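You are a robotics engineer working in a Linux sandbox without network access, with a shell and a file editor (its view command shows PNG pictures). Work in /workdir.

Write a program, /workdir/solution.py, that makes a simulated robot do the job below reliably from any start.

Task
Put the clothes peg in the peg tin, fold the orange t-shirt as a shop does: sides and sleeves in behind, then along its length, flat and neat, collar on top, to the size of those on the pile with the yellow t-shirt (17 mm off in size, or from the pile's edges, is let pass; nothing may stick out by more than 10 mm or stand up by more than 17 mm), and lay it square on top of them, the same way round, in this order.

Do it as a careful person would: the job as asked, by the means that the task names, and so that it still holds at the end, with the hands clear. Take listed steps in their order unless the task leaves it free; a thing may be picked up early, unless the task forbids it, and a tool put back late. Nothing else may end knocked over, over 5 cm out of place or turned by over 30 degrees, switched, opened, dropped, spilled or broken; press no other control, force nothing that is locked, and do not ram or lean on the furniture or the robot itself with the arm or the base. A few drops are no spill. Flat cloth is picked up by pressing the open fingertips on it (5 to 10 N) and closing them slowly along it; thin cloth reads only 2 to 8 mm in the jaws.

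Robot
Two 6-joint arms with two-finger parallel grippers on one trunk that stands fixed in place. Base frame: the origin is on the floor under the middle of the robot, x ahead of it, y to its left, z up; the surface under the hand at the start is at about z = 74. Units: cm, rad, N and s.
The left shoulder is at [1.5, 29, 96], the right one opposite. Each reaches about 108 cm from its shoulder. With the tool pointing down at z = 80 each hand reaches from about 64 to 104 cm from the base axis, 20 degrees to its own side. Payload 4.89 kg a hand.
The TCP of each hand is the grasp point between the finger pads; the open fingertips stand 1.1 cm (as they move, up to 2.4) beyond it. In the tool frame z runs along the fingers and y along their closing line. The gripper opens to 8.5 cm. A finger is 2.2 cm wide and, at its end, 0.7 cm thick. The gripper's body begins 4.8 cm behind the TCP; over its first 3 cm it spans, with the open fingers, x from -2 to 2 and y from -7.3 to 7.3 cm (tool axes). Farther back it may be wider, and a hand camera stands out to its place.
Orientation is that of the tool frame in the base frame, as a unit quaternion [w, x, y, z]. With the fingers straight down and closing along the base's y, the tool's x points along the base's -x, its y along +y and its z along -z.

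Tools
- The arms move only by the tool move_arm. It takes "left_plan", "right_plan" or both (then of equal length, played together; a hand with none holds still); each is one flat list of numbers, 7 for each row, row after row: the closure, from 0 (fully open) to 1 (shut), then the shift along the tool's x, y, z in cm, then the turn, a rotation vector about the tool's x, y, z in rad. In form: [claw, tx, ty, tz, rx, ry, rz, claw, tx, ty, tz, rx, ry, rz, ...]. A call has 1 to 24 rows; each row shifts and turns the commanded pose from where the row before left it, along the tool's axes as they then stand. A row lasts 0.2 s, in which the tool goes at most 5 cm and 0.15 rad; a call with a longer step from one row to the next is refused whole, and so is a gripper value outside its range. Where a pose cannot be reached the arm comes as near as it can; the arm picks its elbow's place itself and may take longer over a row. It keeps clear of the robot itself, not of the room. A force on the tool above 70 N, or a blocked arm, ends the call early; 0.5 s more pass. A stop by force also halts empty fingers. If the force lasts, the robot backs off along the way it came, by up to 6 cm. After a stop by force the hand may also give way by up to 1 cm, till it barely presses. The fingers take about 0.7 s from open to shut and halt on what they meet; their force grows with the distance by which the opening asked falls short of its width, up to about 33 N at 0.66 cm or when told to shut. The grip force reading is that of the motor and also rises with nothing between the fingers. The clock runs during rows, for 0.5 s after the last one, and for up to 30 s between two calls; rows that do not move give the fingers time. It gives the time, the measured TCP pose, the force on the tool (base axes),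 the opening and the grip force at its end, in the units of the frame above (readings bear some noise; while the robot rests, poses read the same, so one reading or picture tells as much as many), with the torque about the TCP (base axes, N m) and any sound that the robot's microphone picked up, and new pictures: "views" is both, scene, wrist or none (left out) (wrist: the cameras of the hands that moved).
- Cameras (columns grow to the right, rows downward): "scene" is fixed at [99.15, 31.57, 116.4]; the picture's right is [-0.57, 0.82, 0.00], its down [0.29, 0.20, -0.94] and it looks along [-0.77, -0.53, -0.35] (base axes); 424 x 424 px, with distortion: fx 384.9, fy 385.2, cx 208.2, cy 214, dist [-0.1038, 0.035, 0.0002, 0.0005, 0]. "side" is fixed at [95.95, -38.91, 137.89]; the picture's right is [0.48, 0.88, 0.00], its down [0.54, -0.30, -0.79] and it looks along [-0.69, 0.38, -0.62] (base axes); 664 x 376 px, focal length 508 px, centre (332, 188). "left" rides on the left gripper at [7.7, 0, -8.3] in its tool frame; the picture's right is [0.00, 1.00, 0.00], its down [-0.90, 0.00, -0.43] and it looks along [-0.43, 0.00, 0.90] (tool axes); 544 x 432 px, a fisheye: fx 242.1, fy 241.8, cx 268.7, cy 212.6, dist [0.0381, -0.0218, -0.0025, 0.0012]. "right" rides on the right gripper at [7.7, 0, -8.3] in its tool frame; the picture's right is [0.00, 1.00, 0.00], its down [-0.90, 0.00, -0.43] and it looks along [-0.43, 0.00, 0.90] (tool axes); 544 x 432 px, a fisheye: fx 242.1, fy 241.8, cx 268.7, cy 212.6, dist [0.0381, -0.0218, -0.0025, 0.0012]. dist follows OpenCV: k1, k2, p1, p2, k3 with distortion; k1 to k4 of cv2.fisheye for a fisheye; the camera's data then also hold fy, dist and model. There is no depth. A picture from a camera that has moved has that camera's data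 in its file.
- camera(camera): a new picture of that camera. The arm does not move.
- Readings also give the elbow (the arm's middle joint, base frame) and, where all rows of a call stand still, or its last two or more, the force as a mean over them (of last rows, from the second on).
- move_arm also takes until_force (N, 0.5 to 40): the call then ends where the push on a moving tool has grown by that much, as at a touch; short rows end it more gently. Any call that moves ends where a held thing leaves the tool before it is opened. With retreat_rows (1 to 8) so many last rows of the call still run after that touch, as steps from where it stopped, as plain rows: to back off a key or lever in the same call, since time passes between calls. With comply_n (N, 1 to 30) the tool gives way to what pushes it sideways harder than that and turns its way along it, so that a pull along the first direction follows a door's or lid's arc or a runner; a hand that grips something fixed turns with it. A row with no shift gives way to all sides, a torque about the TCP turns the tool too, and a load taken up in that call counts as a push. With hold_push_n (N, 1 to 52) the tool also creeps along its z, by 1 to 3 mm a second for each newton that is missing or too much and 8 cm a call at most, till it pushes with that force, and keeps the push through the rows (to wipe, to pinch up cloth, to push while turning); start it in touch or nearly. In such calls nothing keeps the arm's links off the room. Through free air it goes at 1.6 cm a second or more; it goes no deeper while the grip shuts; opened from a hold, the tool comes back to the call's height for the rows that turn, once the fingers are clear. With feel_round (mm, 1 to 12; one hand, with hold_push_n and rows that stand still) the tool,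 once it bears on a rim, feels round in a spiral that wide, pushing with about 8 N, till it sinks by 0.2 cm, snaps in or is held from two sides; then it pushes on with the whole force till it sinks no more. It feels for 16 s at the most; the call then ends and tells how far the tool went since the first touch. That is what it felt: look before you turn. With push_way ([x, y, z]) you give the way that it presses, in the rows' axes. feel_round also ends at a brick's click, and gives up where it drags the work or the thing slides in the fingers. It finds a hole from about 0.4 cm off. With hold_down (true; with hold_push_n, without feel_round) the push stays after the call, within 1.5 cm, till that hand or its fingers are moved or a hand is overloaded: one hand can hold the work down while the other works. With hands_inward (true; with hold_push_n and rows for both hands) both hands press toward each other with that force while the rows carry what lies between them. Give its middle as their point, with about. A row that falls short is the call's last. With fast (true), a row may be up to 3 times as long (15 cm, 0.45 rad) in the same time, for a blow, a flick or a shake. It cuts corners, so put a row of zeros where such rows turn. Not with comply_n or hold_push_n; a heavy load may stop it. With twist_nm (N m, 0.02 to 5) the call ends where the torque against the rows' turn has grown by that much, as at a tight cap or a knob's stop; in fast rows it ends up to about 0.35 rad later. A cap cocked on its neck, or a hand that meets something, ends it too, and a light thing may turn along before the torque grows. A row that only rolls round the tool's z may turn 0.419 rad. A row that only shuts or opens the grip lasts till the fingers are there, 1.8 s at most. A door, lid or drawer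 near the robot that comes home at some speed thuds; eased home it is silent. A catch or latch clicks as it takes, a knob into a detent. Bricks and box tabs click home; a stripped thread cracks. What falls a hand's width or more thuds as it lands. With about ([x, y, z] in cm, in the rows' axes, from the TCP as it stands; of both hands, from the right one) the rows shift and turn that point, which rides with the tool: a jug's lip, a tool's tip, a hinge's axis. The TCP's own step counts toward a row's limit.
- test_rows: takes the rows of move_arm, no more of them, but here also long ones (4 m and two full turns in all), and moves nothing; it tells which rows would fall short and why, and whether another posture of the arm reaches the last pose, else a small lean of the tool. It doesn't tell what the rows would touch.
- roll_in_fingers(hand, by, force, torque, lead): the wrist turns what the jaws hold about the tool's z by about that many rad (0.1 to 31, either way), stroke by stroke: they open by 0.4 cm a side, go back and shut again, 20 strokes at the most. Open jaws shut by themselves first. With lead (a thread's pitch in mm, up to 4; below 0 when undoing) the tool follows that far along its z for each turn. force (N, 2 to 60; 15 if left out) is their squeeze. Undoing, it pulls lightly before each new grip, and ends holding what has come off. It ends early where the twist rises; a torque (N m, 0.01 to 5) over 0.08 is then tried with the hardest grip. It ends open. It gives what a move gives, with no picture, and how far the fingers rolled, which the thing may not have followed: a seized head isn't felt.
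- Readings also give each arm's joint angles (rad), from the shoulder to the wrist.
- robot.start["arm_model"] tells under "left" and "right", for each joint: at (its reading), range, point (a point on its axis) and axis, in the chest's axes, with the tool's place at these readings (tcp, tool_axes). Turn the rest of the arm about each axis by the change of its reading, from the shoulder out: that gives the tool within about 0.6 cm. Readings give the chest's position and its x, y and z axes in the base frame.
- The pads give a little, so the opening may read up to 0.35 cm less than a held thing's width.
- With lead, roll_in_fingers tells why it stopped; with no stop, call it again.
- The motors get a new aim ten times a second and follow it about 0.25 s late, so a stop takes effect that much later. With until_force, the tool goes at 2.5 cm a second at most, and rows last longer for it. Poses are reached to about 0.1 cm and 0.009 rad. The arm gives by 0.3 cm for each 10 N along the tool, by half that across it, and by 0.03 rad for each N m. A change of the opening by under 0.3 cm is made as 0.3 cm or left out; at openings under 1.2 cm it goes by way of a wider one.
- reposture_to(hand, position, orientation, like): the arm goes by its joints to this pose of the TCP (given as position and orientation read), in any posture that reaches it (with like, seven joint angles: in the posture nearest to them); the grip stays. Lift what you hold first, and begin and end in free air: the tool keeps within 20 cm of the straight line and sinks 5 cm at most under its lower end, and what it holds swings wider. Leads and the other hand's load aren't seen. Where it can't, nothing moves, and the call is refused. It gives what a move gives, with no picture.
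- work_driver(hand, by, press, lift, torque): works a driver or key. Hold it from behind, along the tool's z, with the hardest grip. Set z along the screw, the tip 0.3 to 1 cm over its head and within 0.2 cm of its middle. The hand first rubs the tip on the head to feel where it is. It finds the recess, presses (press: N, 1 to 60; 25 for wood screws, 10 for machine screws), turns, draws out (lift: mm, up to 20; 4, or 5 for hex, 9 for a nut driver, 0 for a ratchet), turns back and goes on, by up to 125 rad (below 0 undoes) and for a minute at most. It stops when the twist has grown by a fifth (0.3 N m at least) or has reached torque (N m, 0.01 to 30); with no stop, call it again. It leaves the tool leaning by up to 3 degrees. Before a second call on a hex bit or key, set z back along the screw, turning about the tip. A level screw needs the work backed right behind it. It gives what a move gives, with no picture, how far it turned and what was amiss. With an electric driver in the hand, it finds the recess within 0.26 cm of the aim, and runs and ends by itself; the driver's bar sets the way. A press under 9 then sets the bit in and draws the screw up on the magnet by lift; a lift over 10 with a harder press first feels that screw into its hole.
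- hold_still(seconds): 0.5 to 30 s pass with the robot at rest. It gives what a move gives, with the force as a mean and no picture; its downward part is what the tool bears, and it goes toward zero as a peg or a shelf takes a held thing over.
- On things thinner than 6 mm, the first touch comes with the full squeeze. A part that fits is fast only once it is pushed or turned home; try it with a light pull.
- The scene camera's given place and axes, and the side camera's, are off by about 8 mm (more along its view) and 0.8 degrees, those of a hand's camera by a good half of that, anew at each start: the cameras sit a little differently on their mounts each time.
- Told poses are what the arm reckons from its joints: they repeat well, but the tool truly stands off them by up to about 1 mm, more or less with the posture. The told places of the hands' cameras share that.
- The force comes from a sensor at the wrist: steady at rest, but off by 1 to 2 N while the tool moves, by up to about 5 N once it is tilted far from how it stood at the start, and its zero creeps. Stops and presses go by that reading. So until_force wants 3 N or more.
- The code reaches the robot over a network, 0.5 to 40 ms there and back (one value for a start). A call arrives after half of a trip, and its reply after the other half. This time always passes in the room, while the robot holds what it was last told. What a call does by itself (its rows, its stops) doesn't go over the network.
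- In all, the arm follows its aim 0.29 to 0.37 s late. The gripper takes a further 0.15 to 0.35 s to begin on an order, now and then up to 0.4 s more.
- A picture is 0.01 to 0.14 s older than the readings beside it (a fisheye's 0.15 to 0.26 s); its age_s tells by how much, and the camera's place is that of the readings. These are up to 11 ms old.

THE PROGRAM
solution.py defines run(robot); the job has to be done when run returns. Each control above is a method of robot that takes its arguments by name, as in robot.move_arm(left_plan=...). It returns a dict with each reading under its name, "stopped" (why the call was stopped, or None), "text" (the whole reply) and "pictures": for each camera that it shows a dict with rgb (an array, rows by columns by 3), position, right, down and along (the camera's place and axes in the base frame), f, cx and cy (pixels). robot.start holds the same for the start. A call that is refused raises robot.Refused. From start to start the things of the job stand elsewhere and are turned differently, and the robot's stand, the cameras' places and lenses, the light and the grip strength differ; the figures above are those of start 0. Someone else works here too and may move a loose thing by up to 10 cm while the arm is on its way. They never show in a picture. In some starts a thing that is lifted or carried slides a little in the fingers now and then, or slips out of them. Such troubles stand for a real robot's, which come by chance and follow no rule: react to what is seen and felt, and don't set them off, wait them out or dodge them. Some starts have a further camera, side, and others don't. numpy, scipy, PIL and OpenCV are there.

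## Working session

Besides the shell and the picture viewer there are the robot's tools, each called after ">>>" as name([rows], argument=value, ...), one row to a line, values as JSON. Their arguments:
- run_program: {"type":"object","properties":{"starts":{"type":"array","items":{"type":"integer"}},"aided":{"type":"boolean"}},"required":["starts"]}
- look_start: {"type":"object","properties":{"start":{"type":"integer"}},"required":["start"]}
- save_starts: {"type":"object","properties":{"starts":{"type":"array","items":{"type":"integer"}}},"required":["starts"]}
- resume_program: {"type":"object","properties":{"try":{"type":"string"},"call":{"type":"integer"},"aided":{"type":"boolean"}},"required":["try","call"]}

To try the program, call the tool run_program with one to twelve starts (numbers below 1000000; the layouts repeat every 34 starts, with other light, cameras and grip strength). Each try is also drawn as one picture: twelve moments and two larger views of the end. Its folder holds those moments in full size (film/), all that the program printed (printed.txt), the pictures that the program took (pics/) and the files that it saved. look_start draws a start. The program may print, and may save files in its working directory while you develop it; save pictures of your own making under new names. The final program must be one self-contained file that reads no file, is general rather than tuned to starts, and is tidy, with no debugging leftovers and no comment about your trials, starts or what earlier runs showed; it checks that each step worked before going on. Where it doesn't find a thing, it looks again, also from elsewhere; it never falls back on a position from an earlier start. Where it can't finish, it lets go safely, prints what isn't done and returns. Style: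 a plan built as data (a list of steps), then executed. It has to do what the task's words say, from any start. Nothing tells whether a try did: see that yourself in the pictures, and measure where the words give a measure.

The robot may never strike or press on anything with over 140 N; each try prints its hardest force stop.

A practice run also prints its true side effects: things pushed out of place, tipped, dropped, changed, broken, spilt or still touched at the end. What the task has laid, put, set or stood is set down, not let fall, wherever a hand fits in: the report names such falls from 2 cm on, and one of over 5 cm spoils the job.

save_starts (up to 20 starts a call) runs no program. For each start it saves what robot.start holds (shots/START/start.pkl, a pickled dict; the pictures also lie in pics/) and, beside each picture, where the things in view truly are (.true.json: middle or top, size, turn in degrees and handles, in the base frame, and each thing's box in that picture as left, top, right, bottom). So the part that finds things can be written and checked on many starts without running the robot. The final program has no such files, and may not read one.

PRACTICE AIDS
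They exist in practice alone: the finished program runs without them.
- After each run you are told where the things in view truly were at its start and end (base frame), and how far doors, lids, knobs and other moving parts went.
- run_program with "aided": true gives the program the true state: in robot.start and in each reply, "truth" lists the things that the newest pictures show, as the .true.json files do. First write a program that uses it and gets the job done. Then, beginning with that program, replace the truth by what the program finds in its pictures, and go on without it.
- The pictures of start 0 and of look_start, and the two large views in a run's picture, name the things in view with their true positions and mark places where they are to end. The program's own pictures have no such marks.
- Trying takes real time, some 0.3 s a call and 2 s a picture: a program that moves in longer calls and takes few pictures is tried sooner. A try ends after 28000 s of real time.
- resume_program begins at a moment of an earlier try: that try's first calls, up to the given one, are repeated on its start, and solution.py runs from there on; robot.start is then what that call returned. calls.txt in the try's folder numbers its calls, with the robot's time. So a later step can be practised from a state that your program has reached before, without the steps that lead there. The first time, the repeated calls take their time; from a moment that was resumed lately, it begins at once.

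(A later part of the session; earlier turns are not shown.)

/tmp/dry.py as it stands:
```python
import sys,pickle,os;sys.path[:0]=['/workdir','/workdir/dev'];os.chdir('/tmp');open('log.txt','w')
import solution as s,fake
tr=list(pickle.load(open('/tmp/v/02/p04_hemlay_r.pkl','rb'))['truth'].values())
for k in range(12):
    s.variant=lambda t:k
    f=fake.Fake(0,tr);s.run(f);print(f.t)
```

```bash
cd /workdir && cat src/f_steps.py
```

```text
# ---------------------------------------------------------------- the table and the peg

def survey(bench):
    """Looks the table over with both hand cameras, sets them right against each other and finds the things."""
    def shirt_in(view):
        shape = find_shirt(bench.colours(view, Grid(bench.shirt, 60, 2), TABLE + 3), bench.shirt)
        return shape and shape.centre

    found = [centre for centre in (shirt_in(bench.view(hand)) for hand in HANDS) if centre is not None]
    bench.shirt = min(found, key=lambda centre: norm(centre - bench.shirt)) if found else bench.search(shirt_in, bench.shirt, "orange shirt")
    stations = [("left", (2, 26), 48, 0), ("left", (0, 8), 34, -100), ("left", (4, 6), 44, 60),
                ("right", (-2, 6), 46, 85), ("right", (12, -16), 48, 0), ("right", (0, -14), 32, -90)]
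    pictures = [(hand, bench.look(hand, bench.shirt + offset, height, yaw).picture) for hand, offset, height, yaw in stations]
    bench.mounts = calibrated_mounts(pictures, bench.shirt)
    views = [View(picture, bench.mounts[hand]) for hand, picture in pictures]
    bench.shirt = next(centre for centre in (*map(shirt_in, views[3:]), bench.shirt) if centre is not None)
    bench.edge = find_edge(views, bench.shirt)

    def sought(finder, z, what):
        grid = Grid(bench.edge.world((25, 15)), 42, 4)
        return (finder([bench.colours(view, grid, z) for view in views[:4]])
                or bench.search(lambda view: finder([bench.colours(view, grid, z)]), bench.edge.world((20, 22)), what))

    bench.pile = sought(find_pile, TABLE + 3.4, "pile")
    bench.tin = sought(lambda plans: next(filter(None, map(find_tin, plans)), None), TABLE + 3, "peg tin")
    bench.peg = sought(lambda plans: find_peg(plans, (bench.shirt + bench.tin.origin) / 2), TABLE + 1, "clothes peg")
    bench.map_table(views)


def tin_in(bench, view):
    return find_tin(bench.colours(view, Grid(bench.tin.origin, 24, 5), TABLE + 3.5))


def peg_is_in_tin(bench):
    def finder(view):
        tin = tin_in(bench, view)
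        if tin is None:
            return None
        bench.tin = tin
        colours = bench.colours(view, Grid(tin.origin, 6, 6), TABLE + 1.4)
        wood = (colours.red > -0.2) & (colours.yellow > -0.05) & (norm(colours.grid.places - tin.origin) < 4.6)
        return colours.grid.area(colours.grid.opened(wood, 0.2)) > 3

    return bench.search(finder, bench.tin.origin, "peg tin", 28)


def take_peg(bench):
    """Picks the peg up, after a last look from close above it; gives the hand that holds it."""
    arms = bench.arms

    def finder(view):
        return find_peg([bench.colours(view, Grid(bench.peg.origin, 24, 6), TABLE + 1)], bench.peg.origin)

    bench.peg = bench.search(finder, bench.peg.origin, "clothes peg", 32, "left")
    for _ in range(4):
        hand = "left" if norm(bench.peg.origin - SHOULDER["left"][:2]) < 88 else "right"
        yaw = (bench.peg.angle + 110) % 180 - 110
        arms.travel({hand: (*reachable(hand, at(bench.peg.origin, TABLE + 11), pointing_down(yaw)), 4.4),
                     OTHER[hand]: bench.parked(OTHER[hand], bench.peg.origin)}, rest=1)
        aimed, seen = bench.peg, finder(bench.view(hand))
        bench.peg = seen or bench.search(finder, aimed.origin, "clothes peg", 32)
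        if seen and norm(seen.origin - aimed.origin) < 1.5:
            break
    else:
        raise Trouble("the clothes peg does not show in one place")
    bench.refuge = bench.peg.origin, 10
    axes = pointing_down(yaw + (bench.peg.angle - yaw + 90) % 180 - 90)
    arms.move({hand: [reachable(hand, at(bench.peg.origin, TABLE + 3), axes)]})
    arms.move({hand: [(at(bench.peg.origin, TABLE + 0.35),)]}, until_force=8)
    arms.move({hand: [(None, None, 0.0)]})
    if not 0.9 < arms.width(hand) < 2.4:
        let_go(arms, {hand: (0, 0)}, 4.4)
        raise Trouble("the peg is not in the jaws")
    arms.move({hand: [(arms.tip(hand) + 9 * UP,)]})
    return hand


def put_peg_in_tin(bench):
    """Sets the peg down on the tin's floor, from corner to corner."""
    arms = bench.arms
    if peg_is_in_tin(bench):
        return
    hand = take_peg(bench)
    for _ in range(4):
        aimed = bench.tin
        seen = (tin_in(bench, bench.look(hand, aimed.origin, 27, -15 * SIDE[hand], None, park=False))
                or tin_in(bench, bench.look(hand, aimed.origin, 45, 0, None, park=False)))
        if seen is None:
            raise Trouble("the peg tin is not to be seen")
        bench.tin = seen
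        if norm(seen.origin - aimed.origin) < 2.5:
            break
    axes = pointing_down((bench.tin.angle + 15 * SIDE[hand]) % 90 - 45 - 15 * SIDE[hand])
    arms.move({hand: [reachable(hand, at(bench.tin.origin, z), axes) for z in (TABLE + 8, TABLE + 5)]})
    arms.move({hand: [(at(bench.tin.origin, TABLE + 0.85),)]}, until_force=5)
    if arms.tip(hand)[2] > TABLE + 2.2:
        raise Trouble("the peg does not get down into the tin")
    let_go(arms, {hand: (0, 0)}, 3.4)


# ---------------------------------------------------------------- spreading the shirt

def loose_end(shape):
    """A bite at the corner of the cloth that sticks out farthest, along its more open side."""
    rays = shape.outline - shape.centre
    corner = np.argmax(norm(rays) + 0.15 * rays @ heading(-60))
    tip = shape.outline[corner]
    sides = []
    for way in (1, -1):
        run = np.roll(shape.outline, -corner, 0)[::way]
        near, far = (run[np.argmax(norm(run - tip) * (np.arange(len(run)) > 0) > cm)] for cm in (4, 6.5))
        along = unit(near - tip)
        sides.append((norm(far - shape.centre), Bite(tip + 4.0 * along + 1.9 * way * across(along), -along, -40)))
    return max(sides, key=lambda side: side[0])[1]


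def stretch_out(bench, shape):
    """Draws the shirt out by a loose end, takes the end that trails, and lays it down taut over the table's edge."""
    arms = bench.arms
    line = bench.room_for([(-4, 13), (10, 14), (25, 12), (45, 4)], [Task(["left"], (0, 7), ASIDE), Task(["right"], (43, 0), None)],
                          [], (-90, -80, -70), (2, 4))
    pinch(arms, {"right": loose_end(shape)}, 4.2)
    axes = pointing_down(line.angle)
    arms.move({"right": [reachable("right", at(arms.tip("right"), TABLE + 24), arms.axes("right"))]})
    arms.travel({"right": reachable("right", at(line.world((12, 0)), TABLE + 50), axes)}, rest=3)
    arms.move({"right": [reachable("right", at(line.world((ahead, 0)), TABLE + height), axes)
                         for ahead, height in ((0, 43), (21.5, 23), (43, 3.5))]})
    check_held(arms, ["right"])
    view = bench.look("left", line.world((-3, 3)), 40, line.angle, park=False)
    trail = find_shirt(bench.colours(view, Grid(line.origin, 26, 6), TABLE + 0.8), line.world((8, 0)))
    if trail is None:
        raise Trouble("the trailing end of the shirt is not to be seen")
    local = line.local(trail.outline)
    end = trail.outline[np.argmin(local[:, 0] + np.maximum(0, 4 - local[:, 1]) * 2)]
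    pinch(arms, {"left": Bite(end + 2.0 * line.ahead - 2.1 * line.left, line.left, line.angle)}, 4.2)

    lay = bench.room_for([(0, 17), (16, 17), (22, 24), (28, 23), (39, 19)], [], [Hold(0, 21, 38), Hold(37, 15, 1.5)],
                         (0, 5, -5, 10), (-4, -4))
    span = Span(arms)
    span.half = min(span.half, 20.4)
    span.move([(span.frame, TABLE + 22), (lay.moved(8), TABLE + 38), (lay, TABLE + 38)])
    span.tauten(21.8)
    span.move([(lay, TABLE + 30), (lay.moved(13), TABLE + 26), (lay.moved(28), TABLE + 11.6)])
    span.half = 15
    span.move([(lay.moved(37), TABLE + 1.5)])
    let_go(arms, dict.fromkeys(HANDS, (0, 0)), 4.2)
    bench.shirt = lay.world((24, 0))


def lay_by_hem(bench, shape, hem):
    """Lifts the shirt by both corners of its hem and lays it where the hands can fold it."""
    arms = bench.arms
    tasks = [Task(HANDS, (40, 15 * way), ASIDE) for way in (1, -1)]
    holds = [Hold(-2, 14.5, 45.5), Hold(40, 14.5, 1), Hold(41.5, 6, 1, AHEAD), Hold(0.5, 6, 2), Hold(18.5, 6.5, 1, AHEAD)]
    lay = bench.room_for([NECK_POINT, SHOULDER_POINT, (11, 22), (18, 24), (20, BODY_HALF), (SHIRT_LENGTH, BODY_HALF)], tasks,
                         holds, (0, -10, *range(10, 71, 10)), (2, 20), [(-4, 18), (11, 19)])
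    upright = np.sign(hem.left[1])
    bites = {}
    for hand in HANDS:
        way = upright * SIDE[hand]
        side = hem.local(shape.edge(hem.world((-4, 0)), way * hem.left))[1] - way * 1.4
        anchor = shape.edge(hem.world((-8, side)), hem.ahead) - 2.2 * hem.ahead
        bites[hand] = Bite(anchor, hem.ahead, bearing(upright * hem.ahead) - lay.angle - 1)
    pinch(arms, bites, 3.2)
    span = Span(arms)
    hang = lay.moved(-2)
    span.move([(Frame(span.frame.origin - 4 * hem.ahead, span.frame.angle), TABLE + 8), (hang.moved(14), TABLE + 31),
               (hang.moved(4), TABLE + 45.5), (hang, TABLE + 45.5)])
    span.tauten(BODY_HALF + 1)
    span.half -= 0.6
    span.move([(hang, TABLE + 39), (lay.moved(34), TABLE + 6), (lay.moved(40.3), TABLE + 0.7)], rest=1)
    let_go(arms, dict.fromkeys(HANDS, 3 * lay.ahead))
    bench.shirt = lay.world((21, 0))


def spread_shirt(bench):
    """Brings the shirt to lie flat and face down, with its hem away from the robot."""
    lays = 0
    for _ in range(7):
        shape = bench.see_shirt()
        axis, hem = find_flat_shirt(shape), find_hem(shape)
        if lays and axis is not None and not shape.face_up:
            bench.axis = axis
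            return
        lays = lays + 1 if hem is not None and lays < 2 else 0
        if lays:
            lay_by_hem(bench, shape, hem)
        else:
            stretch_out(bench, shape)
    raise Trouble("the shirt does not get flat")


# ---------------------------------------------------------------- folding

def fold_over(bench, anchor, outward, crease, draw, height):
    """Pinches an edge and lays it over a crease so far beside the shirt's middle line, drawn toward the collar by so much."""
    arms, axis = bench.arms, bench.axis
    hand = bench.nearer_hand(anchor)
    arms.travel({OTHER[hand]: bench.parked(OTHER[hand], axis.world((20, 0)))})
    pinch(arms, {hand: Bite(anchor, outward, axis.angle)}, 2.8)
    along, aside = axis.local(anchor)
    target = axis.world((along - draw, 2 * crease - aside))
    middle, spoke = (anchor + target) / 2, (anchor - target) / 2
    yaw = yaw_of(arms.axes(hand))
    mirror = yaw + (2 * (axis.angle - yaw) + 90) % 180 - 90
    arms.move({hand: [reachable(hand, at(middle + spoke * np.cos(angle), TABLE + np.interp(angle, (0, np.pi), (0.6, height))
                                         + 0.9 * norm(spoke) * np.sin(angle)), pointing_down(yaw if angle < 1.5 else mirror))
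                      for angle in np.radians([30, 60, 90, 120, 150, 180])]}, step=3, rest=1)
    check_held(arms, [hand])
    return hand


def fold_side(bench, way):
    """Folds a side in by its corner of the hem."""
    axis, shape = bench.axis, bench.see_shirt()
    outward = way * axis.left
    anchor = shape.edge(axis.world((SHIRT_LENGTH - 3, 0)), outward) - 2.0 * outward
    anchor = shape.edge(anchor - 8 * axis.ahead, axis.ahead) - 2.4 * axis.ahead
    hand = fold_over(bench, anchor, outward, way * (bench.pile.width / 2 - HEM_IN), -0.3, 1.1)
    let_go(bench.arms, {hand: -1.5 * outward}, rise=0.3)


HEM_IN, SLEEVE_BITE, SLEEVE_DRAW, SLEEVE_IN, STRIP_IN = 1.7, 3.3, 2.5, 1.8, 0.4


def fold_sleeve(bench, way, height):
    """Folds a sleeve in by its outer edge, near the armpit's end of it, and draws it on till the shoulder is narrow enough."""
    arms, axis, shape = bench.arms, bench.axis, bench.see_shirt()
    local = axis.local(shape.outline) * (1, way)
    local = local[local[:, 0] < 25]
    station = np.clip(local[local[:, 1] > local[:, 1].max() - 4.5, 0].max() - SLEEVE_BITE, 11, 16.5)
    ends = [shape.edge(axis.world((station + shift, 0)), way * axis.left) for shift in (-1.2, 0, 1.2)]
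    outward = unit(way * axis.left + np.clip(way * (ends[0] - ends[2]) @ axis.left / 2.4, -0.2, 0.4) * axis.ahead)
    half = bench.pile.width / 2
    hand = fold_over(bench, ends[1] - 2.0 * outward, outward, way * (half - SLEEVE_IN), SLEEVE_DRAW, height)
    middle = axis.world((8, 4 * way))
    shoulder = find_shirt(bench.colours(bench.view(hand), Grid(middle, 16, 6), TABLE + 1.6), middle)
    excess = shoulder and (way * axis.local(shoulder.outline)[:, 1])[axis.local(shoulder.outline)[:, 0] < 11].max() - (half - STRIP_IN)
    if excess and excess > 0.2:
        arms.move({hand: [(arms.tip(hand) - at(min(excess, 0.9) * (1.5 * way * axis.left + 0.6 * axis.ahead), 0),)]}, step=2)
    let_go(arms, {hand: -1.5 * way * axis.left}, rise=0.3)


def folded_in(bench, way, stations, spare):
    """Whether a side of the shirt is no wider than the pile, with so much to spare, at stations along it."""
    reach = half_widths(bench.see_shirt(TABLE + 0.8), bench.axis, stations, [way])
    return bench.pile.width / 2 - 4.5 < reach.min() and reach.max() < bench.pile.width / 2 + spare


side_is_in = partial(folded_in, stations=(38, 40), spare=1.2)
sleeve_is_in = partial(folded_in, stations=range(5, 40, 2), spare=2.0)


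HEM_BITE, HEM_SHORT, PACKET_BITE = 2.0, -1.1, 3.5


def twin_bites(anchors, axis):
    """Bites for both hands at the far end of something that lies along an axis, with their cameras outward."""
    return {hand: Bite(anchors[hand], axis.ahead, axis.angle - 90 * SIDE[hand]) for hand in HANDS}


def fold_length(bench):
    """Takes the hem in both hands and lays it over to the collar."""
    arms = bench.arms
    shape = bench.see_shirt(TABLE + 0.9)
    axis = straightened(shape, bench.axis, (7, 10, 13, 16, 30, 34, 38))
    axis = axis.moved(axis.local(shape.outline)[:, 0].min() - NECK_POINT[0])
    aside = max(half_widths(shape, axis, [SHIRT_LENGTH - 2.5]).mean() - 2.2, 4.6)
    anchors = {hand: shape.edge(axis.world((30, SIDE[hand] * aside)), axis.ahead) - HEM_BITE * axis.ahead for hand in HANDS}
    pinch(arms, twin_bites(anchors, axis), HEM_BITE + 1.2, 0.3)
    span = Span(arms)
    span.half = norm(anchors["left"] - anchors["right"]) / 2 + 0.2
    start, end = axis.local(span.frame.origin)[0], HEM_SHORT + HEM_BITE
    middle, radius = (start + end) / 2, (start - end) / 2
    span.move([(axis.moved(middle + radius * np.cos(angle)), TABLE + 1.5 + 0.6 * radius * np.sin(angle))
               for angle in np.radians([30, 60, 90, 120, 150])] + [(axis.moved(end), TABLE + 1.8)], step=3.5, rest=1)
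    let_go(arms, dict.fromkeys(HANDS, -2.5 * axis.ahead))
    bench.axis, bench.shirt = axis, axis.world((10, 0))


def bounds(shape, frame):
    """The least and the greatest coordinates of a silhouette in a frame."""
    local = frame.local(shape.outline)
    return np.array([local.min(0), local.max(0)])


def has_pile_size(bench):
    shape = bench.see_shirt(TABLE + 1.1)
    size = np.ptp(bounds(shape, straightened(shape, bench.axis, (6, 9, 12, 15, 18))), axis=0)
    return (np.abs(size - (bench.pile.length, bench.pile.width)) < 2.2).all()


# ---------------------------------------------------------------- the pile

def shortfall(pile):
    """The shift that brings the pile's far corners within the reach of both hands."""
    spokes = [SHOULDER[hand][:2] - pile.frame.world((11.5, 6.5 * SIDE[hand])) for hand in HANDS]
    spoke = max(spokes, key=norm)
    return unit(spoke) * max(0, norm(spoke) - 106.8)


def pile_in_reach(bench):
    return norm(shortfall(bench.pile)) < 0.3


def draw_pile_near(bench):
    """Where the pile stands too far off, slides it nearer under the fingertips."""
    bench.see_pile()
    if pile_in_reach(bench):
        return
    arms, pile, shift = bench.arms, bench.pile, shortfall(bench.pile)
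    bench.pile_home = bench.pile_home or pile.frame
    hand = bench.nearer_hand(pile.frame.origin)
    spot = pile.frame.origin + unit(shift) * np.clip(norm(pile.frame.origin - SHOULDER[hand][:2]) - 96, 1, 8)
    tip, axes = reachable(hand, at(spot, pile.top + 3), pointing_down(bearing(outward_of(hand, spot))))
    arms.travel({hand: (*reachable(hand, tip + 4 * UP, axes), 7.0), OTHER[hand]: bench.parked(OTHER[hand], spot)})
    arms.move({hand: [(tip, axes)]})
    arms.move({hand: [(at(spot, pile.top - 2.5),)]}, step=0.5, until_force=10)
    arms.move({hand: [(arms.tip(hand) - 0.25 * UP,), (arms.tip(hand) + at(shift + 2.5 * unit(shift), -0.25),)]}, step=0.8)
    arms.move({hand: [(arms.tip(hand) + 8 * UP,)]})
    bench.pile = pile._replace(frame=Frame(pile.frame.origin + shift, pile.frame.angle))
    bench.see_pile()


def pile_is_home(bench):
    return bench.pile_home is None or norm(bench.pile.frame.origin - bench.pile_home.origin) < 2.5


def put_pile_back(bench):
    """Pushes the pile to where it stood, with both fingertips low down on one of its sides."""
    if pile_is_home(bench):
        return
    arms, pile = bench.arms, bench.pile
    shift, covered = bench.pile_home.origin - pile.frame.origin, norm(bench.shirt - pile.frame.origin) < 8
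    half = np.array([pile.length, pile.width]) / 2
    ray = pile.frame.local(pile.frame.origin - shift) / half
    face = np.abs(ray) == np.abs(ray).max()
    inward = unit(pile.frame.origin - pile.frame.world(ray * face))
    contact = pile.frame.world(np.where(face, np.sign(ray), np.clip(ray / np.abs(ray).max(), -0.55, 0.55)) * half) - 1.2 * inward
    hand = bench.nearer_hand(contact)
    axes = leaned(pointing_down(bearing(inward)), 22, inward)

    def pose(offset, height):
        return reachable(hand, at(contact + offset, TABLE + height), axes)

    arms.travel({hand: (*pose(-3 * inward, 14), 4.5), OTHER[hand]: bench.parked(OTHER[hand], pile.frame.origin)})
    arms.move({hand: [pose(-3 * inward, 7)]})
    arms.move({hand: [pose(-3 * inward, 0.7), pose(0, 0.7), pose(shift / 2, 0.7), pose(shift, 0.7)]}, until_force=20)
    arms.move({hand: [reachable(hand, arms.tip(hand) + at(-2.5 * inward, height), axes) for height in (0, 12)]})
    bench.pile = pile._replace(frame=Frame(pile.frame.origin + shift, pile.frame.angle))
    if covered:
        bench.shirt = bench.pile.frame.origin
        bench.pile = pile._replace(frame=Frame(bench.see_shirt(pile.top + 1.6).centre, pile.frame.angle))
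    else:
        bench.see_pile()


def lay_on_pile(bench):
    """Lifts the packet by its fold and lays it on the pile toward the robot, which turns it face up."""
    arms = bench.arms
    shape = bench.see_shirt(TABLE + 1.1)
    axis = straightened(shape, bench.axis, (6, 9, 12, 15, 18))
    if abs(bench.axis.local(axis.world((12, 0)))[1]) < 1.5:
        axis = bench.axis
    fold = np.mean([axis.local(shape.edge(axis.world((10, aside)), axis.ahead))[0] for aside in (-5, 0, 5)])
    length = fold - bounds(shape, axis)[0, 0] + 1.3
    grip = axis.moved(fold - PACKET_BITE)
    pinch(arms, twin_bites({hand: grip.world((0, 6.5 * SIDE[hand])) for hand in HANDS}, axis), PACKET_BITE + 1.5, 0.4)
    span = Span(arms)
    span.half = 6.65
    span.move([(grip.moved(-1.5), TABLE + 7), (grip.moved(-10.5), TABLE + 18), (grip.moved(-13.5), TABLE + 22),
               (grip.moved(-11.5), TABLE + 27)], step=3.5)
    for _ in range(3):
        pile, top = bench.pile.frame, bench.pile.top
        span.move([(pile.moved(length / 2), top + length - 1.5)], step=4, rest=1)
        seen = bench.pile_in(bench.view("left"))
        if seen is None or norm(seen.frame.origin - pile.origin) < 2:
            break
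        bench.pile = seen
    span.move([(pile.moved(length / 2 - 2.5), top + length - 6), (pile.moved(7.0 - length / 2), top + 3.8),
               (pile.moved(3.8 - length / 2), top + 1.1)], step=3, rest=1)
    let_go(arms, dict.fromkeys(HANDS, -3.5 * pile.ahead), rise=0.3)
    bench.shirt = pile.origin


def on_pile_within(bench, slack):
    """Whether the shirt lies face up with each of its edges so near to the pile's."""
    shape = bench.see_shirt(bench.pile.top + 1.6)
    off = bounds(shape, bench.pile.frame) - np.outer((-0.5, 0.5), (bench.pile.length, bench.pile.width))
    return shape.face_up and np.abs(off).max() < slack


lies_on_pile = partial(on_pile_within, slack=6.0)
lies_square = partial(on_pile_within, slack=2.0)


def relief(bench):
    """Places on the packet, short of its rim and its neck, and their heights."""
    centre = bench.pile.frame.origin
    views = [bench.look(bench.nearer_hand(centre), centre + (0, aside), 31) for aside in (-6, 6)]
    grid = Grid(centre, 17, 8)
    shape = find_shirt(bench.colours(views[0], grid, bench.pile.top + 2), centre)
    if shape is None:
        raise Trouble("the shirt is not on the pile")
    neck = bench.pile.frame.world((bench.pile.length / 2, 0))
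    inside = (shape.depths > 1.6) & (norm(grid.places - neck) > 5.5)
    heights = height_map(views, grid, bench.pile.top + np.arange(0, 6.5, 0.1)) * (shape.depths > 0.6)
    return grid.places[inside], ndimage.grey_opening(heights, 2 * grid.per_cm)[inside]


def pat_flat(bench):
    """Presses the highest parts of the packet down with the fingertips."""
    arms, hand = bench.arms, bench.nearer_hand(bench.pile.frame.origin)
    axes = pointing_down(bench.pile.frame.angle)
    for enough in (0.5, 0.8):
        places, heights = relief(bench)
        lofts = heights - np.median(heights)
        if np.percentile(lofts, 99) < enough:
            return
        for _ in range(4):
            if lofts.max() < 0.5:
                break
            spot = places[lofts > lofts.max() - 0.15]
            spot = spot[np.argmin(norm(spot - np.median(spot, 0)))]
            above = reachable(hand, at(spot, heights.max() + 1.5), axes)
            arms.travel({hand: (above[0] + 2 * UP, above[1], 1.4)})
            arms.move({hand: [above]})
            arms.move({hand: [(at(spot, bench.pile.top + 0.8),)]}, step=0.5, until_force=6)
            arms.move({hand: [(above[0] + 2 * UP,)]}, step=2)
            lofts[norm(places - spot) < 4] = 0


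# ---------------------------------------------------------------- the plan

def set_down(bench):
    """Lays whatever the hands hold down on the table, and opens them."""
    arms, (place, height) = bench.arms, bench.refuge
    carrier = next(filter(arms.holds, HANDS[::-1]), None)
    for hand in HANDS:
        if hand != carrier:
            let_go(arms, {hand: (0, 0)}, 4.2)
            arms.travel({hand: bench.parked(hand, place)})
    if carrier:
        axes = pointing_down(yaw_of(arms.axes(carrier)))
        arms.move({carrier: [reachable(carrier, at(xy, TABLE + z), axes)
                             for xy, z in ((arms.tip(carrier), height), (place, height), (place, 6))]})
        arms.move({carrier: [(at(place, TABLE + 0.4),)]}, until_force=4)
        let_go(arms, {carrier: (0, 0)}, 4.2)


# A step's action is followed by its check, if it has one. Each time that either fails, the next of the step's remedies
# names the step to go on from; when none is left, the plan is given up.
Step = namedtuple("Step", "aim action check remedies")
AGAIN = None
SPREAD = "spread the shirt face down"
PLAN = [
    Step("find the things on the table", survey, None, [AGAIN]),
    Step("put the peg in the tin", put_peg_in_tin, peg_is_in_tin, [AGAIN] * 5),
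    Step(SPREAD, spread_shirt, None, [AGAIN]),
    Step("fold the right side in", partial(fold_side, way=-1), partial(side_is_in, way=-1), [AGAIN, SPREAD]),
    Step("fold the left side in", partial(fold_side, way=1), partial(side_is_in, way=1), [AGAIN, SPREAD]),
    Step("fold the left sleeve in", partial(fold_sleeve, way=1, height=1.2), partial(sleeve_is_in, way=1), [AGAIN, SPREAD]),
    Step("fold the right sleeve in", partial(fold_sleeve, way=-1, height=1.9), partial(sleeve_is_in, way=-1), [AGAIN, SPREAD]),
    Step("fold the shirt along its length", fold_length, has_pile_size, [SPREAD]),
    Step("bring the pile within reach", draw_pile_near, pile_in_reach, [AGAIN] * 3),
    Step("lay the shirt on the pile", lay_on_pile, lies_on_pile, [SPREAD]),
    Step("have the shirt lie flat and square", pat_flat, lies_square, []),
]
CLEARING_UP = [
    Step("leave the pile where it stood", put_pile_back, pile_is_home, [AGAIN] * 2),
]


def succeeds(bench, aim, action, check=None):
    """Does an action and checks it; one that only missed its hold is repeated at once."""
    for _ in range(3):
        try:
            action(bench)
            if check and not check(bench):
                raise Trouble("the result is not as it should be")
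            return True
        except Trouble as trouble:
            print(f"Could not {aim}: {trouble}.")
            if not isinstance(trouble, Missed):
                break
    return False


def carry_out(bench, plan):
    """Goes through the steps of a plan; gives the aims that it did not get to."""
    aims, remedies = [step.aim for step in plan], [list(step.remedies) for step in plan]
    index = 0
    while index < len(plan):
        aim, action, check, _ = plan[index]
        if succeeds(bench, aim, action, check):
            index += 1
            continue
        succeeds(bench, "set down what the hands hold", set_down)
        if not remedies[index]:
            break
        index = aims.index(remedies[index].pop(0) or aim)
    return aims[index:]


def run(robot):
    bench = Bench(robot)
    undone = carry_out(bench, PLAN) + carry_out(bench, CLEARING_UP)
    print("Not done: " + "; ".join(undone) + "." if undone else "Done.")
```

```bash
cd /workdir && cat dev/mk.sh dev/x0.py dev/x19.py dev/tail.py dev/sub.py; echo ------; cat dev/dragq.py dev/wid.py dev/endt.py
```

```text
cd /workdir; cat src/*.py dev/tail.py "$@" > solution.py; python3 -m py_compile solution.py
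@guarded
def run(robot):
    global SLEEVE_IN,SLEEVE_DRAW
    k=variant('b49_')%2;print('variant',k);log('variant',k)
    if k: SLEEVE_IN,SLEEVE_DRAW=1.3,3.8
    pin=Bench.pile_in
    def both(b,v):
        if 'lay_on_pile' in SPY.stack: b.view('right')
        return pin(b,v)
    Bench.pile_in=both
    play(robot,most=1)
PATHS={'A':[(0,50),(0,43),(21.5,23),(43,3.5)],'B':[(12,50),(0,43),(21.5,23),(43,3.5)],'C':[(14,50),(0,39),(20,22),(43,3.5)],
       'D':[(14,50),(12,45.5),(-2,44.5),(0,42),(21.5,23),(43,3.5)],'E':[(12,50),(0,43),(4,33),(22,19),(43,3.5)]}
def dragtest(bench):
    arms=bench.arms;shape=bench.see_shirt();k=variant('b50_')
    line = bench.room_for([(-4, 13), (10, 14), (25, 12), (45, 4)], [Task(["left"], (0, 7), ASIDE), Task(["right"], (43, 0), None)],[], (-90, -80, -70), (2, 4))
    log('LINE',*line.origin,line.angle)
    pinch(arms, {"right": loose_end(shape)}, 4.2);axes = pointing_down(line.angle)
    arms.move({"right": [reachable("right", at(arms.tip("right"), TABLE + 24), arms.axes("right"))]})
    def tr():
        t=SPY.truth['orange t-shirt'];return [[*r1(line.local(q[:2])),round(q[2]-74,1)] for q in t['own_corners']]
    for n,name in enumerate(np.roll(list('BCDEA'),-(k%4))):
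        path=PATHS[name];SPY.stack=['drag'+name]
        if n:
            arms.travel({'left':bench.parked('left',line.origin)});arms.move({'right':[reachable('right',at(line.world((path[0][0]+6,0)),TABLE+36),axes)]})
        arms.travel({"right": reachable("right", at(line.world((path[0][0],0)), TABLE + path[0][1]), axes)}, rest=3)
        if n==0: SPY.camera(camera='scene') if 0 else None;bench.view('right');log('HANG',name,tr())
        arms.move({"right": [reachable("right", at(line.world((a, 0)), TABLE + h), axes) for a,h in path[1:]]})
        bench.look("left", line.world((-3, 3)), 40, line.angle, park=False);log('DRAG',name,n,tr())
    raise RuntimeError('test over')
@guarded
def run(robot):
    global put_peg_in_tin,SLEEVE_IN,SLEEVE_DRAW
    SLEEVE_IN,SLEEVE_DRAW=1.55,3.1
    peg=put_peg_in_tin
    def put_peg_in_tin(b):
        if b.edge.origin[0]<50: dragtest(b)
        peg(b)
    play(robot,most=1)

# ================= dev harness
import os, pickle, time, sys, traceback
LOG=open('log.txt','a',buffering=1)
def log(*a): print(*a,file=LOG)
def variant(tag):
    os.makedirs('/tmp/var',exist_ok=True)
    for i in range(99):
        try: os.mkdir(f'/tmp/var/{tag}{i}'); return i
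        except FileExistsError: pass
def r1(x,n=1): return np.round(np.asarray(x,float),n).tolist()
def fmt(x):
    if isinstance(x,Frame): return f'F({r1(x.origin)},{x.angle:.1f})'
    if isinstance(x,Pile): return f'P({fmt(x.frame)},{r1(x[1:])})'
    if isinstance(x,Shape): return f'S({r1(x.centre)},{x.grid.area(x.mask):.0f}{",UP" if x.face_up else ""})'
    if isinstance(x,Bite): return f'B({r1(x.anchor)},out{bearing(x.outward):.0f})'
    if isinstance(x,np.ndarray) and x.shape==(3,3): return f'yaw{yaw_of(x):.0f},lean{np.degrees(np.arccos(min(1,-x[2,2]))):.0f}'
    if isinstance(x,np.ndarray): return str(r1(x,2)) if x.size<13 else ''
    if isinstance(x,dict): return '{'+' '.join(f'{k[0]}:{fmt(v)}' for k,v in x.items())+'}'
    if isinstance(x,(tuple,list)): return '('+' '.join(map(fmt,x))+')' if len(x)<5 else ''
    if isinstance(x,(float,np.floating)): return f'{x:.2f}'
    if isinstance(x,(str,int,bool,np.bool_,type(None))): return str(x)
    return ''
class Spy:
    def __init__(s,r): s.r=r; s.start=r.start; s.Refused=r.Refused; s.n=0; s.last=r.start; s.truth={}; s.note(r.start); s.k=0; s.stack=[]; s.bench=None
    def note(s,r):
        for t in r.get('truth') or []:
            if 'centre' in t: s.truth[t['name']]=t
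        if 'left_position' in r: s.last=r
    def __getattr__(s,name):
        def f(**kw):
            r=getattr(s.r,name)(**kw); s.note(r)
            if name!='test_rows': s.n+=1
            for l in r['text'].split('\n'):
                if l.startswith('stopped'): l=l[:60]+str(r['left_force'])+str(r['right_force'])+str(r['left_position'])+str(r['right_position'])
                if l and not l.startswith(('clock','left_','right_','chest','left joints','right joints','pictures','stops so far')) and name!='camera': log('TXT',s.n,l[:200])
            if name=='camera':
                p=dict(r['pictures'][kw['camera']]); s.k+=1; tag='-'.join(x[:11] for x in s.stack[:2]); f=f"p{s.k:02d}_{tag}_{kw['camera'][0]}"
                p['truth']=dict(s.truth); p['reading']={k:v for k,v in s.last.items() if k not in('pictures','text','truth','arm_model')}
                b=s.bench;p['mount']=b.mounts.get(kw['camera']);p['edge']=(b.edge.origin,b.edge.angle);p['shirt']=b.shirt;p['pile']=b.pile and pack(b.pile);p['axis']=b.axis and (b.axis.origin,b.axis.angle)
                p['rgb']=cv2.imencode('.png',p['rgb'])[1];pickle.dump(p,open(f+'.pkl','wb'));log('  '*len(s.stack),'pic',f)
            return r
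        return f
    def show(s):
        r=s.last;t=s.truth.get('orange t-shirt')
        return ' '.join(f"{h[0]}:z{r[h+'_position'][2]-2.4:.1f} w{r[h+'_gripper_width']}" for h in HANDS)+(f" T{t['own_corners']} n{t['neck']} top{t['top_z']} o{t['lies_open']}".replace(', ',',') if t else '')
SPY=None
def traced(f,quiet=False):
    def g(*a,**k):
        if not quiet: log('  '*len(SPY.stack)+f'[{SPY.n}] {SPY.last["clock"]}s',f.__name__,*[x for x in map(fmt,a) if x]);SPY.stack.append(f.__name__)
        try: r=f(*a,**k)
        except Trouble as e: log('  '*len(SPY.stack),'TROUBLE in',f.__name__,e);raise
        finally:
            if not quiet: SPY.stack.pop()
        if quiet: log('  '*len(SPY.stack),f.__name__,'->',fmt(r))
        elif f.__name__ in('pinch','let_go'): log('  '*len(SPY.stack),'   ',SPY.show())
        elif f.__name__=='tauten': log('  '*len(SPY.stack),'    half',round(a[0].half,2))
        return r
    g.__name__=f.__name__;g.__doc__=f.__doc__;return g
def trace(robot):
    global SPY
    SPY=Spy(robot);G=globals()
    if G.get('_traced'): return SPY
    G['_traced']=1
    for n in LOUD:
        if n in G: G[n]=traced(G[n])
    for n in QUIET:
        if n in G: G[n]=traced(G[n],True)
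    Span.tauten=traced(Span.tauten);Bench.room_for=traced(Bench.room_for,True);Bench.see_shirt=traced(Bench.see_shirt,True)
    init=Bench.__init__
    def init2(s,r): init(s,r);SPY.bench=s
    Bench.__init__=init2
    return SPY
LOUD='survey put_peg_in_tin take_peg spread_shirt stretch_out lay_by_hem swap_hem fold_side fold_sleeve fold_over fold_length lay_on_pile pat_flat pinch let_go set_down relief slide_pile drag_pile push_pile draw_pile_near put_pile_back'.split()
QUIET='calibrated_mounts find_edge find_tin find_peg find_pile find_flat_shirt peg_is_in_tin loose_end straightened easiest_axes half_widths folded_in has_pile_size on_pile_within pile_is_home shortfall'.split()
def pack(v):
    if isinstance(v,Frame): return ('F',v.origin,v.angle)
    if isinstance(v,Pile): return ('P',pack(v.frame),*v[1:])
    if isinstance(v,Grid): return ('G',v.origin+70)
    return ('V',v)
def unpack(v):
    return Frame(*v[1:]) if v[0]=='F' else Pile(unpack(v[1]),*v[2:]) if v[0]=='P' else Grid(v[1],70,2) if v[0]=='G' else v[1]
def snapshot(b,i):
    pickle.dump({k:pack(v) for k,v in vars(b).items() if k not in('arms','last_look')},open(f'state{SPY.n:03d}_{i}.st','wb'))
def restore(b,f):
    for k,v in pickle.load(open(f,'rb')).items(): setattr(b,k,unpack(v))
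RUN=run;PLAN0=list(PLAN)
def again(f):
    if f is None: return None
    return partial(globals()[f.func.__name__],**f.keywords) if isinstance(f,partial) else globals()[f.__name__]
def play(robot,state=None,stop=None,end=True,most=None):
    """the real executor, traced; state = 'run/stateNNN_i' resumes at step i"""
    spy=trace(robot);first=int(state.split('_')[-1]) if state else 0;skip=set(range(first));log(time.time())
    def wrapped(i,st):
        def act(b):
            if i==0 and state: restore(b,f'/workdir/runs/{state}.st')
            if i in skip: return
            log(f'== {i} {st.aim}');snapshot(b,i);again(st.action)(b)
        def chk(b):
            if i in skip: skip.discard(i);return True
            return again(st.check)(b) if st.check else True
        return st._replace(action=act,check=chk,remedies=st.remedies if most is None else [r for r in st.remedies if r!=SPREAD])
    PLAN[:]=[wrapped(i,st) for i,st in enumerate(PLAN0)][:stop]
    CLEARING_UP[:]=[st._replace(action=again(st.action),check=again(st.check)) for st in CLEARING_UP]
    RUN(spy);b=spy.bench;snapshot(b,99)
    if end and stop is None and b.pile and norm(b.shirt-b.pile.frame.origin)<8: endlook(b)
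    return b
def measure(b,view):
    F=b.pile.frame;s=find_shirt(b.colours(view,Grid(F.origin,22,8),79.4),F.origin);loc=F.local(s.outline)
    H=half_widths(s,F,[-8,-4,0,4,7]);back=[F.local(s.edge(F.world((0,a)),-F.ahead))[0] for a in(6,0,-6)];front=[loc[w*loc[:,1]>0,0].max() for w in(1,-1)]
    m=f"x {loc[:,0].min():.1f}..{loc[:,0].max():.1f} y {loc[:,1].min():.1f}..{loc[:,1].max():.1f} size {np.ptp(loc[:,0]):.1f}x{np.ptp(loc[:,1]):.1f}"
    print(m);log('MEASURE',m,'| L',r1(H[:,0]),'R',r1(H[:,1]),'back',r1(back),'front',r1(front))
def sidelook(b,c,h,ang,d=26,z=81.5):
    ax=leaned(pointing_down(ang),45,heading(ang));tip=at(c-d*heading(ang),z)-ax@CAMERA
    b.arms.travel({h:(*(tip+12*UP,ax),8.5),OTHER[h]:b.parked(OTHER[h],c)});b.arms.move({h:[(tip,)]},rest=1);b.view(h);b.arms.move({h:[(tip+12*UP,)]})
def endlook(b,side=False):
    SPY.stack=['end'];c=b.pile.frame;h=b.nearer_hand(c.origin);measure(b,b.last_look[1] if b.last_look[0] is b.arms.reading else b.look(h,c.origin,40,0));q=np.percentile(relief(b)[1],[50,95,99.5]);print('relief',r1(q));log('RELIEF',r1(q))
    if side: sidelook(b,c.origin,'right',90+c.angle)
def resumed(robot,state):
    b=Bench(trace(robot));restore(b,f'/workdir/runs/{state}.st');log(time.time());return b
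def guarded(f):
    def run(robot):
        try: f(robot)
        except Exception as e: log(traceback.format_exc());print('FAILED',repr(e))
        log(time.time())
    return run
def stereo(b,c):
    h=b.nearer_hand(c);SPY.stack=['stereo']
    for o in (-6,6): b.look(h,c+(0,o),27+4*(norm(c-b.pile.frame.origin)<5),0)
    SPY.stack=[]
def cam(b,names=('scene',)):
    for n in names:
        try: b.arms.robot.camera(camera=n)
        except b.arms.robot.Refused: pass
def sub(p,*pairs):
    p='/workdir/'+p;s=open(p).read()
    for a,b in zip(pairs[::2],pairs[1::2]):
        assert s.count(a)==1,(a,s.count(a));s=s.replace(a,b)
    open(p,'w').write(s)
def between(p,a,b,new):
    p='/workdir/'+p;s=open(p).read();i=s.index(a);j=s.index(b,i) if b else len(s);open(p,'w').write(s[:i]+new+s[j:])
------
exec(open('/workdir/dev/mounts.py').read());import re
rows={}
for d in sorted(glob.glob(f'/workdir/runs/{sys.argv[1]}_*')):
    run=d.split('/')[-1];s=open(d+'/log.txt').read();m=re.search(r'LINE (.*)',s)
    if not m: continue
    x,y,a=map(float,m[1].split());F=Frame((x,y),a)
    for n,f in enumerate(pics(run,'p*drag*_l')):
        p=P(f);v=View(p,p['mount']);G=Grid((0,0),19,5.5);G.places=F.moved(10,0,90).world(G.places);im=v.plan(G,74.8)[0].copy();t=p['truth']['orange t-shirt'];G=Grid((0,0),19,5.5)
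        for q,c in zip(t['own_corners']+[t['neck']],[(255,0,0),(160,0,160),(0,0,255),(0,200,255),(0,160,0)]): cv2.circle(im,tuple(np.int32((F.moved(10,0,90).local(q[:2])-G.origin)*G.per_cm)[::-1].tolist()),3,c,-1)
        k=f.split('drag')[1][:-6];rows.setdefault(k,[]).append(label(up(im)[20:-20],f'{k} {run[9:]} #{n}'))
c=max(map(len,rows.values()));mont(sum((r+[r[0]*0]*(c-len(r)) for k,r in sorted(rows.items())),[]),c)
exec(open('/workdir/dev/mounts.py').read());import re
def sh(f,c,z):
    p=P(f);return find_shirt(Colours(View(p,p['mount']),Frame(*p['edge']),Grid(c,30,5),z),c),p
for d in sum((sorted(glob.glob(f'/workdir/runs/{a}_*')) for a in sys.argv[1:]),[]):
    run=d.split('/')[-1];s=open(d+'/log.txt').read();v=re.search(r'variant (.*)',s)
    if 'MEASURE' not in s: continue
    fs=pics(run);h=[f for f in fs if 'lay_on_pile' in f];pre=[f for f in fs[:fs.index(h[0])] if f[:-6].endswith('_')];post=[f for f in fs[fs.index(h[-1]):] if f[:-6].endswith('_')]
    A=Frame(*L(pre[-1])['axis']);a,_=sh(pre[-2],A.world((20,0)),74.9);F=Frame(*L(post[0])['pile'][1][1:]);b,p=sh(post[-1],F.origin,79.4)
    flat,_=sh([f for f in fs if f.endswith('shir_r.pkl')][-1],A.world((20,0)),74.4);loc=A.local(flat.outline);sl=[(loc[:,1]*w).max() for w in(1,-1)]
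    st=[3.5,7,11,15,18];Ha=half_widths(a,A,st+[25,33,40]);Hb=half_widths(b,F,[10.5-x for x in st]);r=L(h[-1])['reading']
    ln=[np.degrees(np.arccos(-Rotation.from_quat(np.roll(r[k+'_orientation'],-1)).as_matrix()[2,2])) for k in HANDS]
    f=lambda x:' '.join(f'{q:4.1f}' for q in x)
    print(run[9:],'v',v and v[1],'sleeves',f(sl),'| strip',f(Ha.sum(1)),'| pile',f(Hb.sum(1)),'| off',f((Hb[:,0]-Hb[:,1])[[0,2,4]]/2),'| lean',np.round(ln))
exec(open('/workdir/dev/mounts.py').read());import re
for d in sum((sorted(glob.glob(f'/workdir/runs/{a}_*')) for a in sys.argv[1:]),[]):
    run=d.split('/')[-1];s=open(d+'/log.txt').read();m=re.search(r'MEASURE (.*?)\|',s);v=re.search(r'variant (.*)',s)
    if not m: continue
    T=L(pics(run)[-1])['truth'];o=T['orange t-shirt'];y=T.get('folded yellow t-shirt');F=Frame(y['centre'][:2],y['yaw']+90)
    c=F.local(np.array(o['corners'])[:,:2]);pl=L(pics(run)[-1])['pile'];E=Frame(*pl[1][1:])
    print(run[9:],v and v[1],m[1],'| top',o['top_z'],'c',*[f'({a:.1f},{b:.1f})' for a,b in c],'neck',F.local(o['neck'][:2]).round(1),o['neck'][2],'hem',*[f'({a:.1f},{b:.1f})' for a,b in F.local(np.array(o['own_corners'])[:2,:2])],'est',F.local(E.origin).round(1),round(wrap(E.angle-F.angle)))
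```

```bash
cd /workdir && cat dev/dry.py dev/place5.py dev/big2.py dev/big.py; cat /tmp/lays.txt; ls; ls runs 2>/dev/null | tail -20
```

```text
import os,sys
exec(open('/workdir/dev/mounts.py').read())
os.makedirs('/tmp/dry',exist_ok=True);os.chdir('/tmp/dry');os.system('rm -f log.txt *.pkl')
exec(open('/workdir/dev/tail.py').read())
from fake import Fake
pics,mounts=L('/tmp/cal238.pkl')
class F(Fake):
    k=0
    def camera(s,camera):
        own=[p for h,p in pics if h==camera];s.k+=1
        return dict(text='',stopped=None,pictures={camera:own[s.k%len(own)]},truth=None)
def shp(P,axis):
    g=Grid(axis.world((20,0)),40,5);m=np.zeros((g.size,)*2,np.uint8)
    cv2.fillPoly(m,[np.int32((axis.world(P)-g.origin)*5)[:,::-1].copy()],1);return Shape(g,m>0)
def attempt(f,*a):
    t=time.time()
    try: r=f(*a);print(f.__name__,'ok',r,SPY.last['clock'],round(time.time()-t,1))
    except Exception: print(f.__name__,traceback.format_exc()[-700:])
b=Bench(trace(F(0)))
attempt(survey,b);snapshot(b,1);restore(b,f'state{SPY.n:03d}_1.st')
ax=Frame((42,-15),3)
srch=b.search
b.search=lambda finder,near,what,*a:(b.look('left',near),dict(peg=b.peg).get(what[-3:],False))[1]
find_peg=lambda *p:b.peg
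tin_in=lambda b,v:b.tin
attempt(put_peg_in_tin,b)
Bench.see_shirt=lambda s,z=0:(s.look('right',s.shirt,50),S)[1]
S=shp(SHIRT_OUTLINE,ax)
fs=find_shirt;find_shirt=lambda c,n:S
attempt(stretch_out,b,S)
attempt(lay_by_hem,b,shp(SHIRT_OUTLINE,Frame((70,-15),180)),Frame((45,-15),180))
attempt(spread_shirt,b)
b.axis=ax
for w in(1,-1): attempt(fold_side,b,w)
for w in(1,-1): attempt(fold_sleeve,b,w,1.2)
S=shp(mirrored([(0,0),(-1.6,5.5),(0,8.7),(42.6,7.7)]),ax)
attempt(folded_in,b,1,range(5,40,2),2)
attempt(fold_length,b)
S=shp(mirrored([(0,0),(-1.6,5.5),(0,8.7),(20.6,8.7)]),ax)
attempt(has_pile_size,b)
b.see_pile=lambda:0
attempt(lay_on_pile,b)
S=shp(mirrored([(11,0),(11,9),(-11,9)]),b.pile.frame)
attempt(on_pile_within,b,2)
for F_ in(Frame((89.9,26),10),Frame((91.8,34.7),-23),Frame((103.5,-7.5),34),Frame((108,11.8),21)):
    b.pile=b.pile._replace(frame=F_);b.pile_home=None;attempt(draw_pile_near,b);attempt(pile_in_reach,b);attempt(lay_on_pile,b);attempt(put_pile_back,b);print(fmt(b.pile))
attempt(set_down,b)
b.arms.move({'right':[(None,None,0.)]})
attempt(set_down,b)
cv2.imwrite('/workdir/dev/m.jpg',cv2.resize(b.free[::-1,::-1].astype(np.uint8)*255,None,fx=2,fy=2))
exec(open('/workdir/dev/mounts.py').read());import re,inspect
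exec(open('/workdir/dev/tail.py').read().split('def pack')[1].join(['def pack','']).split('RUN=run')[0])
class Stop(Exception): pass
def B(run):
    b=Bench.__new__(Bench);restore(b,sorted(glob.glob(f'/workdir/runs/{run}/state*_2.st'))[0]);return b
def calls(f):
    s=inspect.getsource(f) if 0 else open('/workdir/src/f_steps.py').read().split(f'def {f}(')[1].split('\ndef ')[0]
    pre=''.join(m+'\n' for m in re.findall(r'    ((?:tasks|holds) = .*)',s))
    return [(pre,c) for c in re.findall(r'(bench\.room_for\(.*?[\)\]]\))\n',s,re.S)]
out=[]
for run in sys.argv[1:]:
    bench=b=B(run);g=Grid(b.edge.world((25,-10)),50,3);im=np.zeros((g.size,g.size,3),np.float32);n=0
    for f in pics(run)[2:8]:
        p=P(f);v=View(p,b.mounts[f[-5]=='l' and 'left' or 'right']);a,ok=v.plan(g,74);w=(ok/(1+(norm(g.places-v.position[:2])/20)**4))[...,None];im+=a*w;n=n+w
    im=im/(n+1e-9);im[b.area.sample(b.free,g.places)<.5]*=(.6,.6,1);im=np.uint8(im);txt=[];t0=time.time()
    for (pre,c),col,o in zip(calls('stretch_out')+calls('lay_by_hem'),((0,160,0),(0,0,255),(255,0,0)),([(-4, 13), (10, 14), (25, 12), (45, 4)],[(0, 17), (16, 17), (22, 24), (28, 23), (39, 19)],None)):
        exec(pre)
        try: F=eval(c)
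        except Trouble: txt.append('X');continue
        draw(im,g,F.world(SHIRT_OUTLINE if o is None else mirrored(o)),col);txt.append(f'{F.origin.round()}{F.angle:.0f}')
    e=[]
    for a,s in((41,5.5),(18,6.5)):
        try: ax=easiest_axes(twin_bites({h:F.world((a,s*SIDE[h])) for h in HANDS},F));e.append([(round(wrap(yaw_of(ax[h])-F.angle+90*SIDE[h])),round(np.degrees(np.arccos(min(1,-ax[h][2,2]))))) for h in HANDS])
        except Trouble as t: e.append('X')
    print(int(run[9:])%34,*txt,e,round(time.time()-t0,1))
    out.append(label(up(im),f'{int(run[9:])%34} E{b.edge.origin[0]:.1f}'))
mont(out,min(6,len(out)))
# big2.py RUN... : flat, sides, left sleeve, strip, packet, laid, final + height map
exec(open('/workdir/dev/big.py').read().split("if __name__")[0])
def hm(a,b):
    ps=[P(a),P(b)];vs=[View(p,p['mount']) for p in ps];F=Frame(*ps[0]['pile'][1][1:]);G=Grid((0,0),17.5,10);G.places=F.world(G.places)
    H=height_map(vs,G,np.arange(77.5,84,.1));m=G.depth(ndimage.binary_fill_holes(Colours(vs[0],Frame(*ps[0]['edge']),G,80).cloth()))>.8
    im=cv2.applyColorMap(np.uint8(np.clip((H-78.2)/4.5,0,1)*255*m),cv2.COLORMAP_TURBO)[::-1,::-1,:][:,35:-35].copy();return label(im,str(np.percentile(H[m],[50,90,97]).round(1)))
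out=[]
for run in sys.argv[1:]:
    fs=pics(run);sp=[f for f in fs if f.endswith('shir_r.pkl')];chk=[f for f in fs if f[:-6].endswith('_') and f>sp[-1]]
    row=[big(f) for f in ([sp[-1]]+chk[:6]+chk[6:][-1:])];r=[f for f in fs if 'relief' in f]
    if r: row=row[:6]+row[-1:]+[hm(*r[-2:])]
    out+=row[:8]+[row[0]*0]*(8-len(row))
mont(out,8)
# big.py COLS RUN:idx,idx ... : axis-aligned plan views with a 2 cm scale and guide lines
exec(open('/workdir/dev/mounts.py').read())
def big(f,k=7):
    p=P(f);v=View(p,p['mount']);T=p['truth'];o=T.get('orange t-shirt');on=p.get("pile") and norm(p["shirt"]-p["pile"][1][1])<8
    G=Grid((0,0),25,k);xy=G.places.copy()
    if on: F=Frame(*p["pile"][1][1:]);z=79.4;G.places=F.world(xy*0.7)
    else: F=Frame(*(p['axis'] or next(a for a in (L(g)['axis'] for g in pics(f.split('/')[-2])) if a))).moved(20);z=74.9;G.places=F.world(xy)
    im=v.plan(G,z)[0].copy()
    if on: draw(im,G,np.array([(1,1),(1,-1),(-1,-1),(-1,1)])*(11.45,9.45)/0.7,(0,0,255))
    else:
        for y in(-9,0,9): draw(im,G,[(-24,y),(24,y)],(0,0,255),False)
        draw(im,G,[(-20,-12),(-20,12)],(0,0,255),False)
    w=int(5*k);return label(up(im[:,w:-w]),f.split('/')[-2].split('start')[1]+' '+f.split('/')[-1][1:-4][:24])
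if __name__=='__main__':
    out=[]
    for a in sys.argv[2:]:
        run,ix=a.split(':');fs=pics(run)
        out+=[big(fs[int(i)-1] if int(i)>0 else fs[int(i)]) for i in ix.split(',')]
    mont(out,int(sys.argv[1]))
046_start340 046_start342 039_start241 046_start345 046_start346 046_start347 040_start280 041_start315 041_start317 046_start352 049_start455 040_start286 049_start457 041_start322 049_start459 049_start460 041_start325 049_start462 049_start463 049_start464 049_start465 049_start466 049_start467 039_start264 049_start469 046_start368 046_start369 040_start302 049_start473 040_start304 039_start271
__pycache__
dev
pics
runs
shots
solution.py
src
start0
049_start462
049_start463
049_start464
049_start465
049_start466
049_start467
049_start469
049_start473
050_start268
050_start271
050_start304
050_start315
050_start322
050_start340
050_start455
050_start457
050_start459
050_start462
050_start464
050_start473
```

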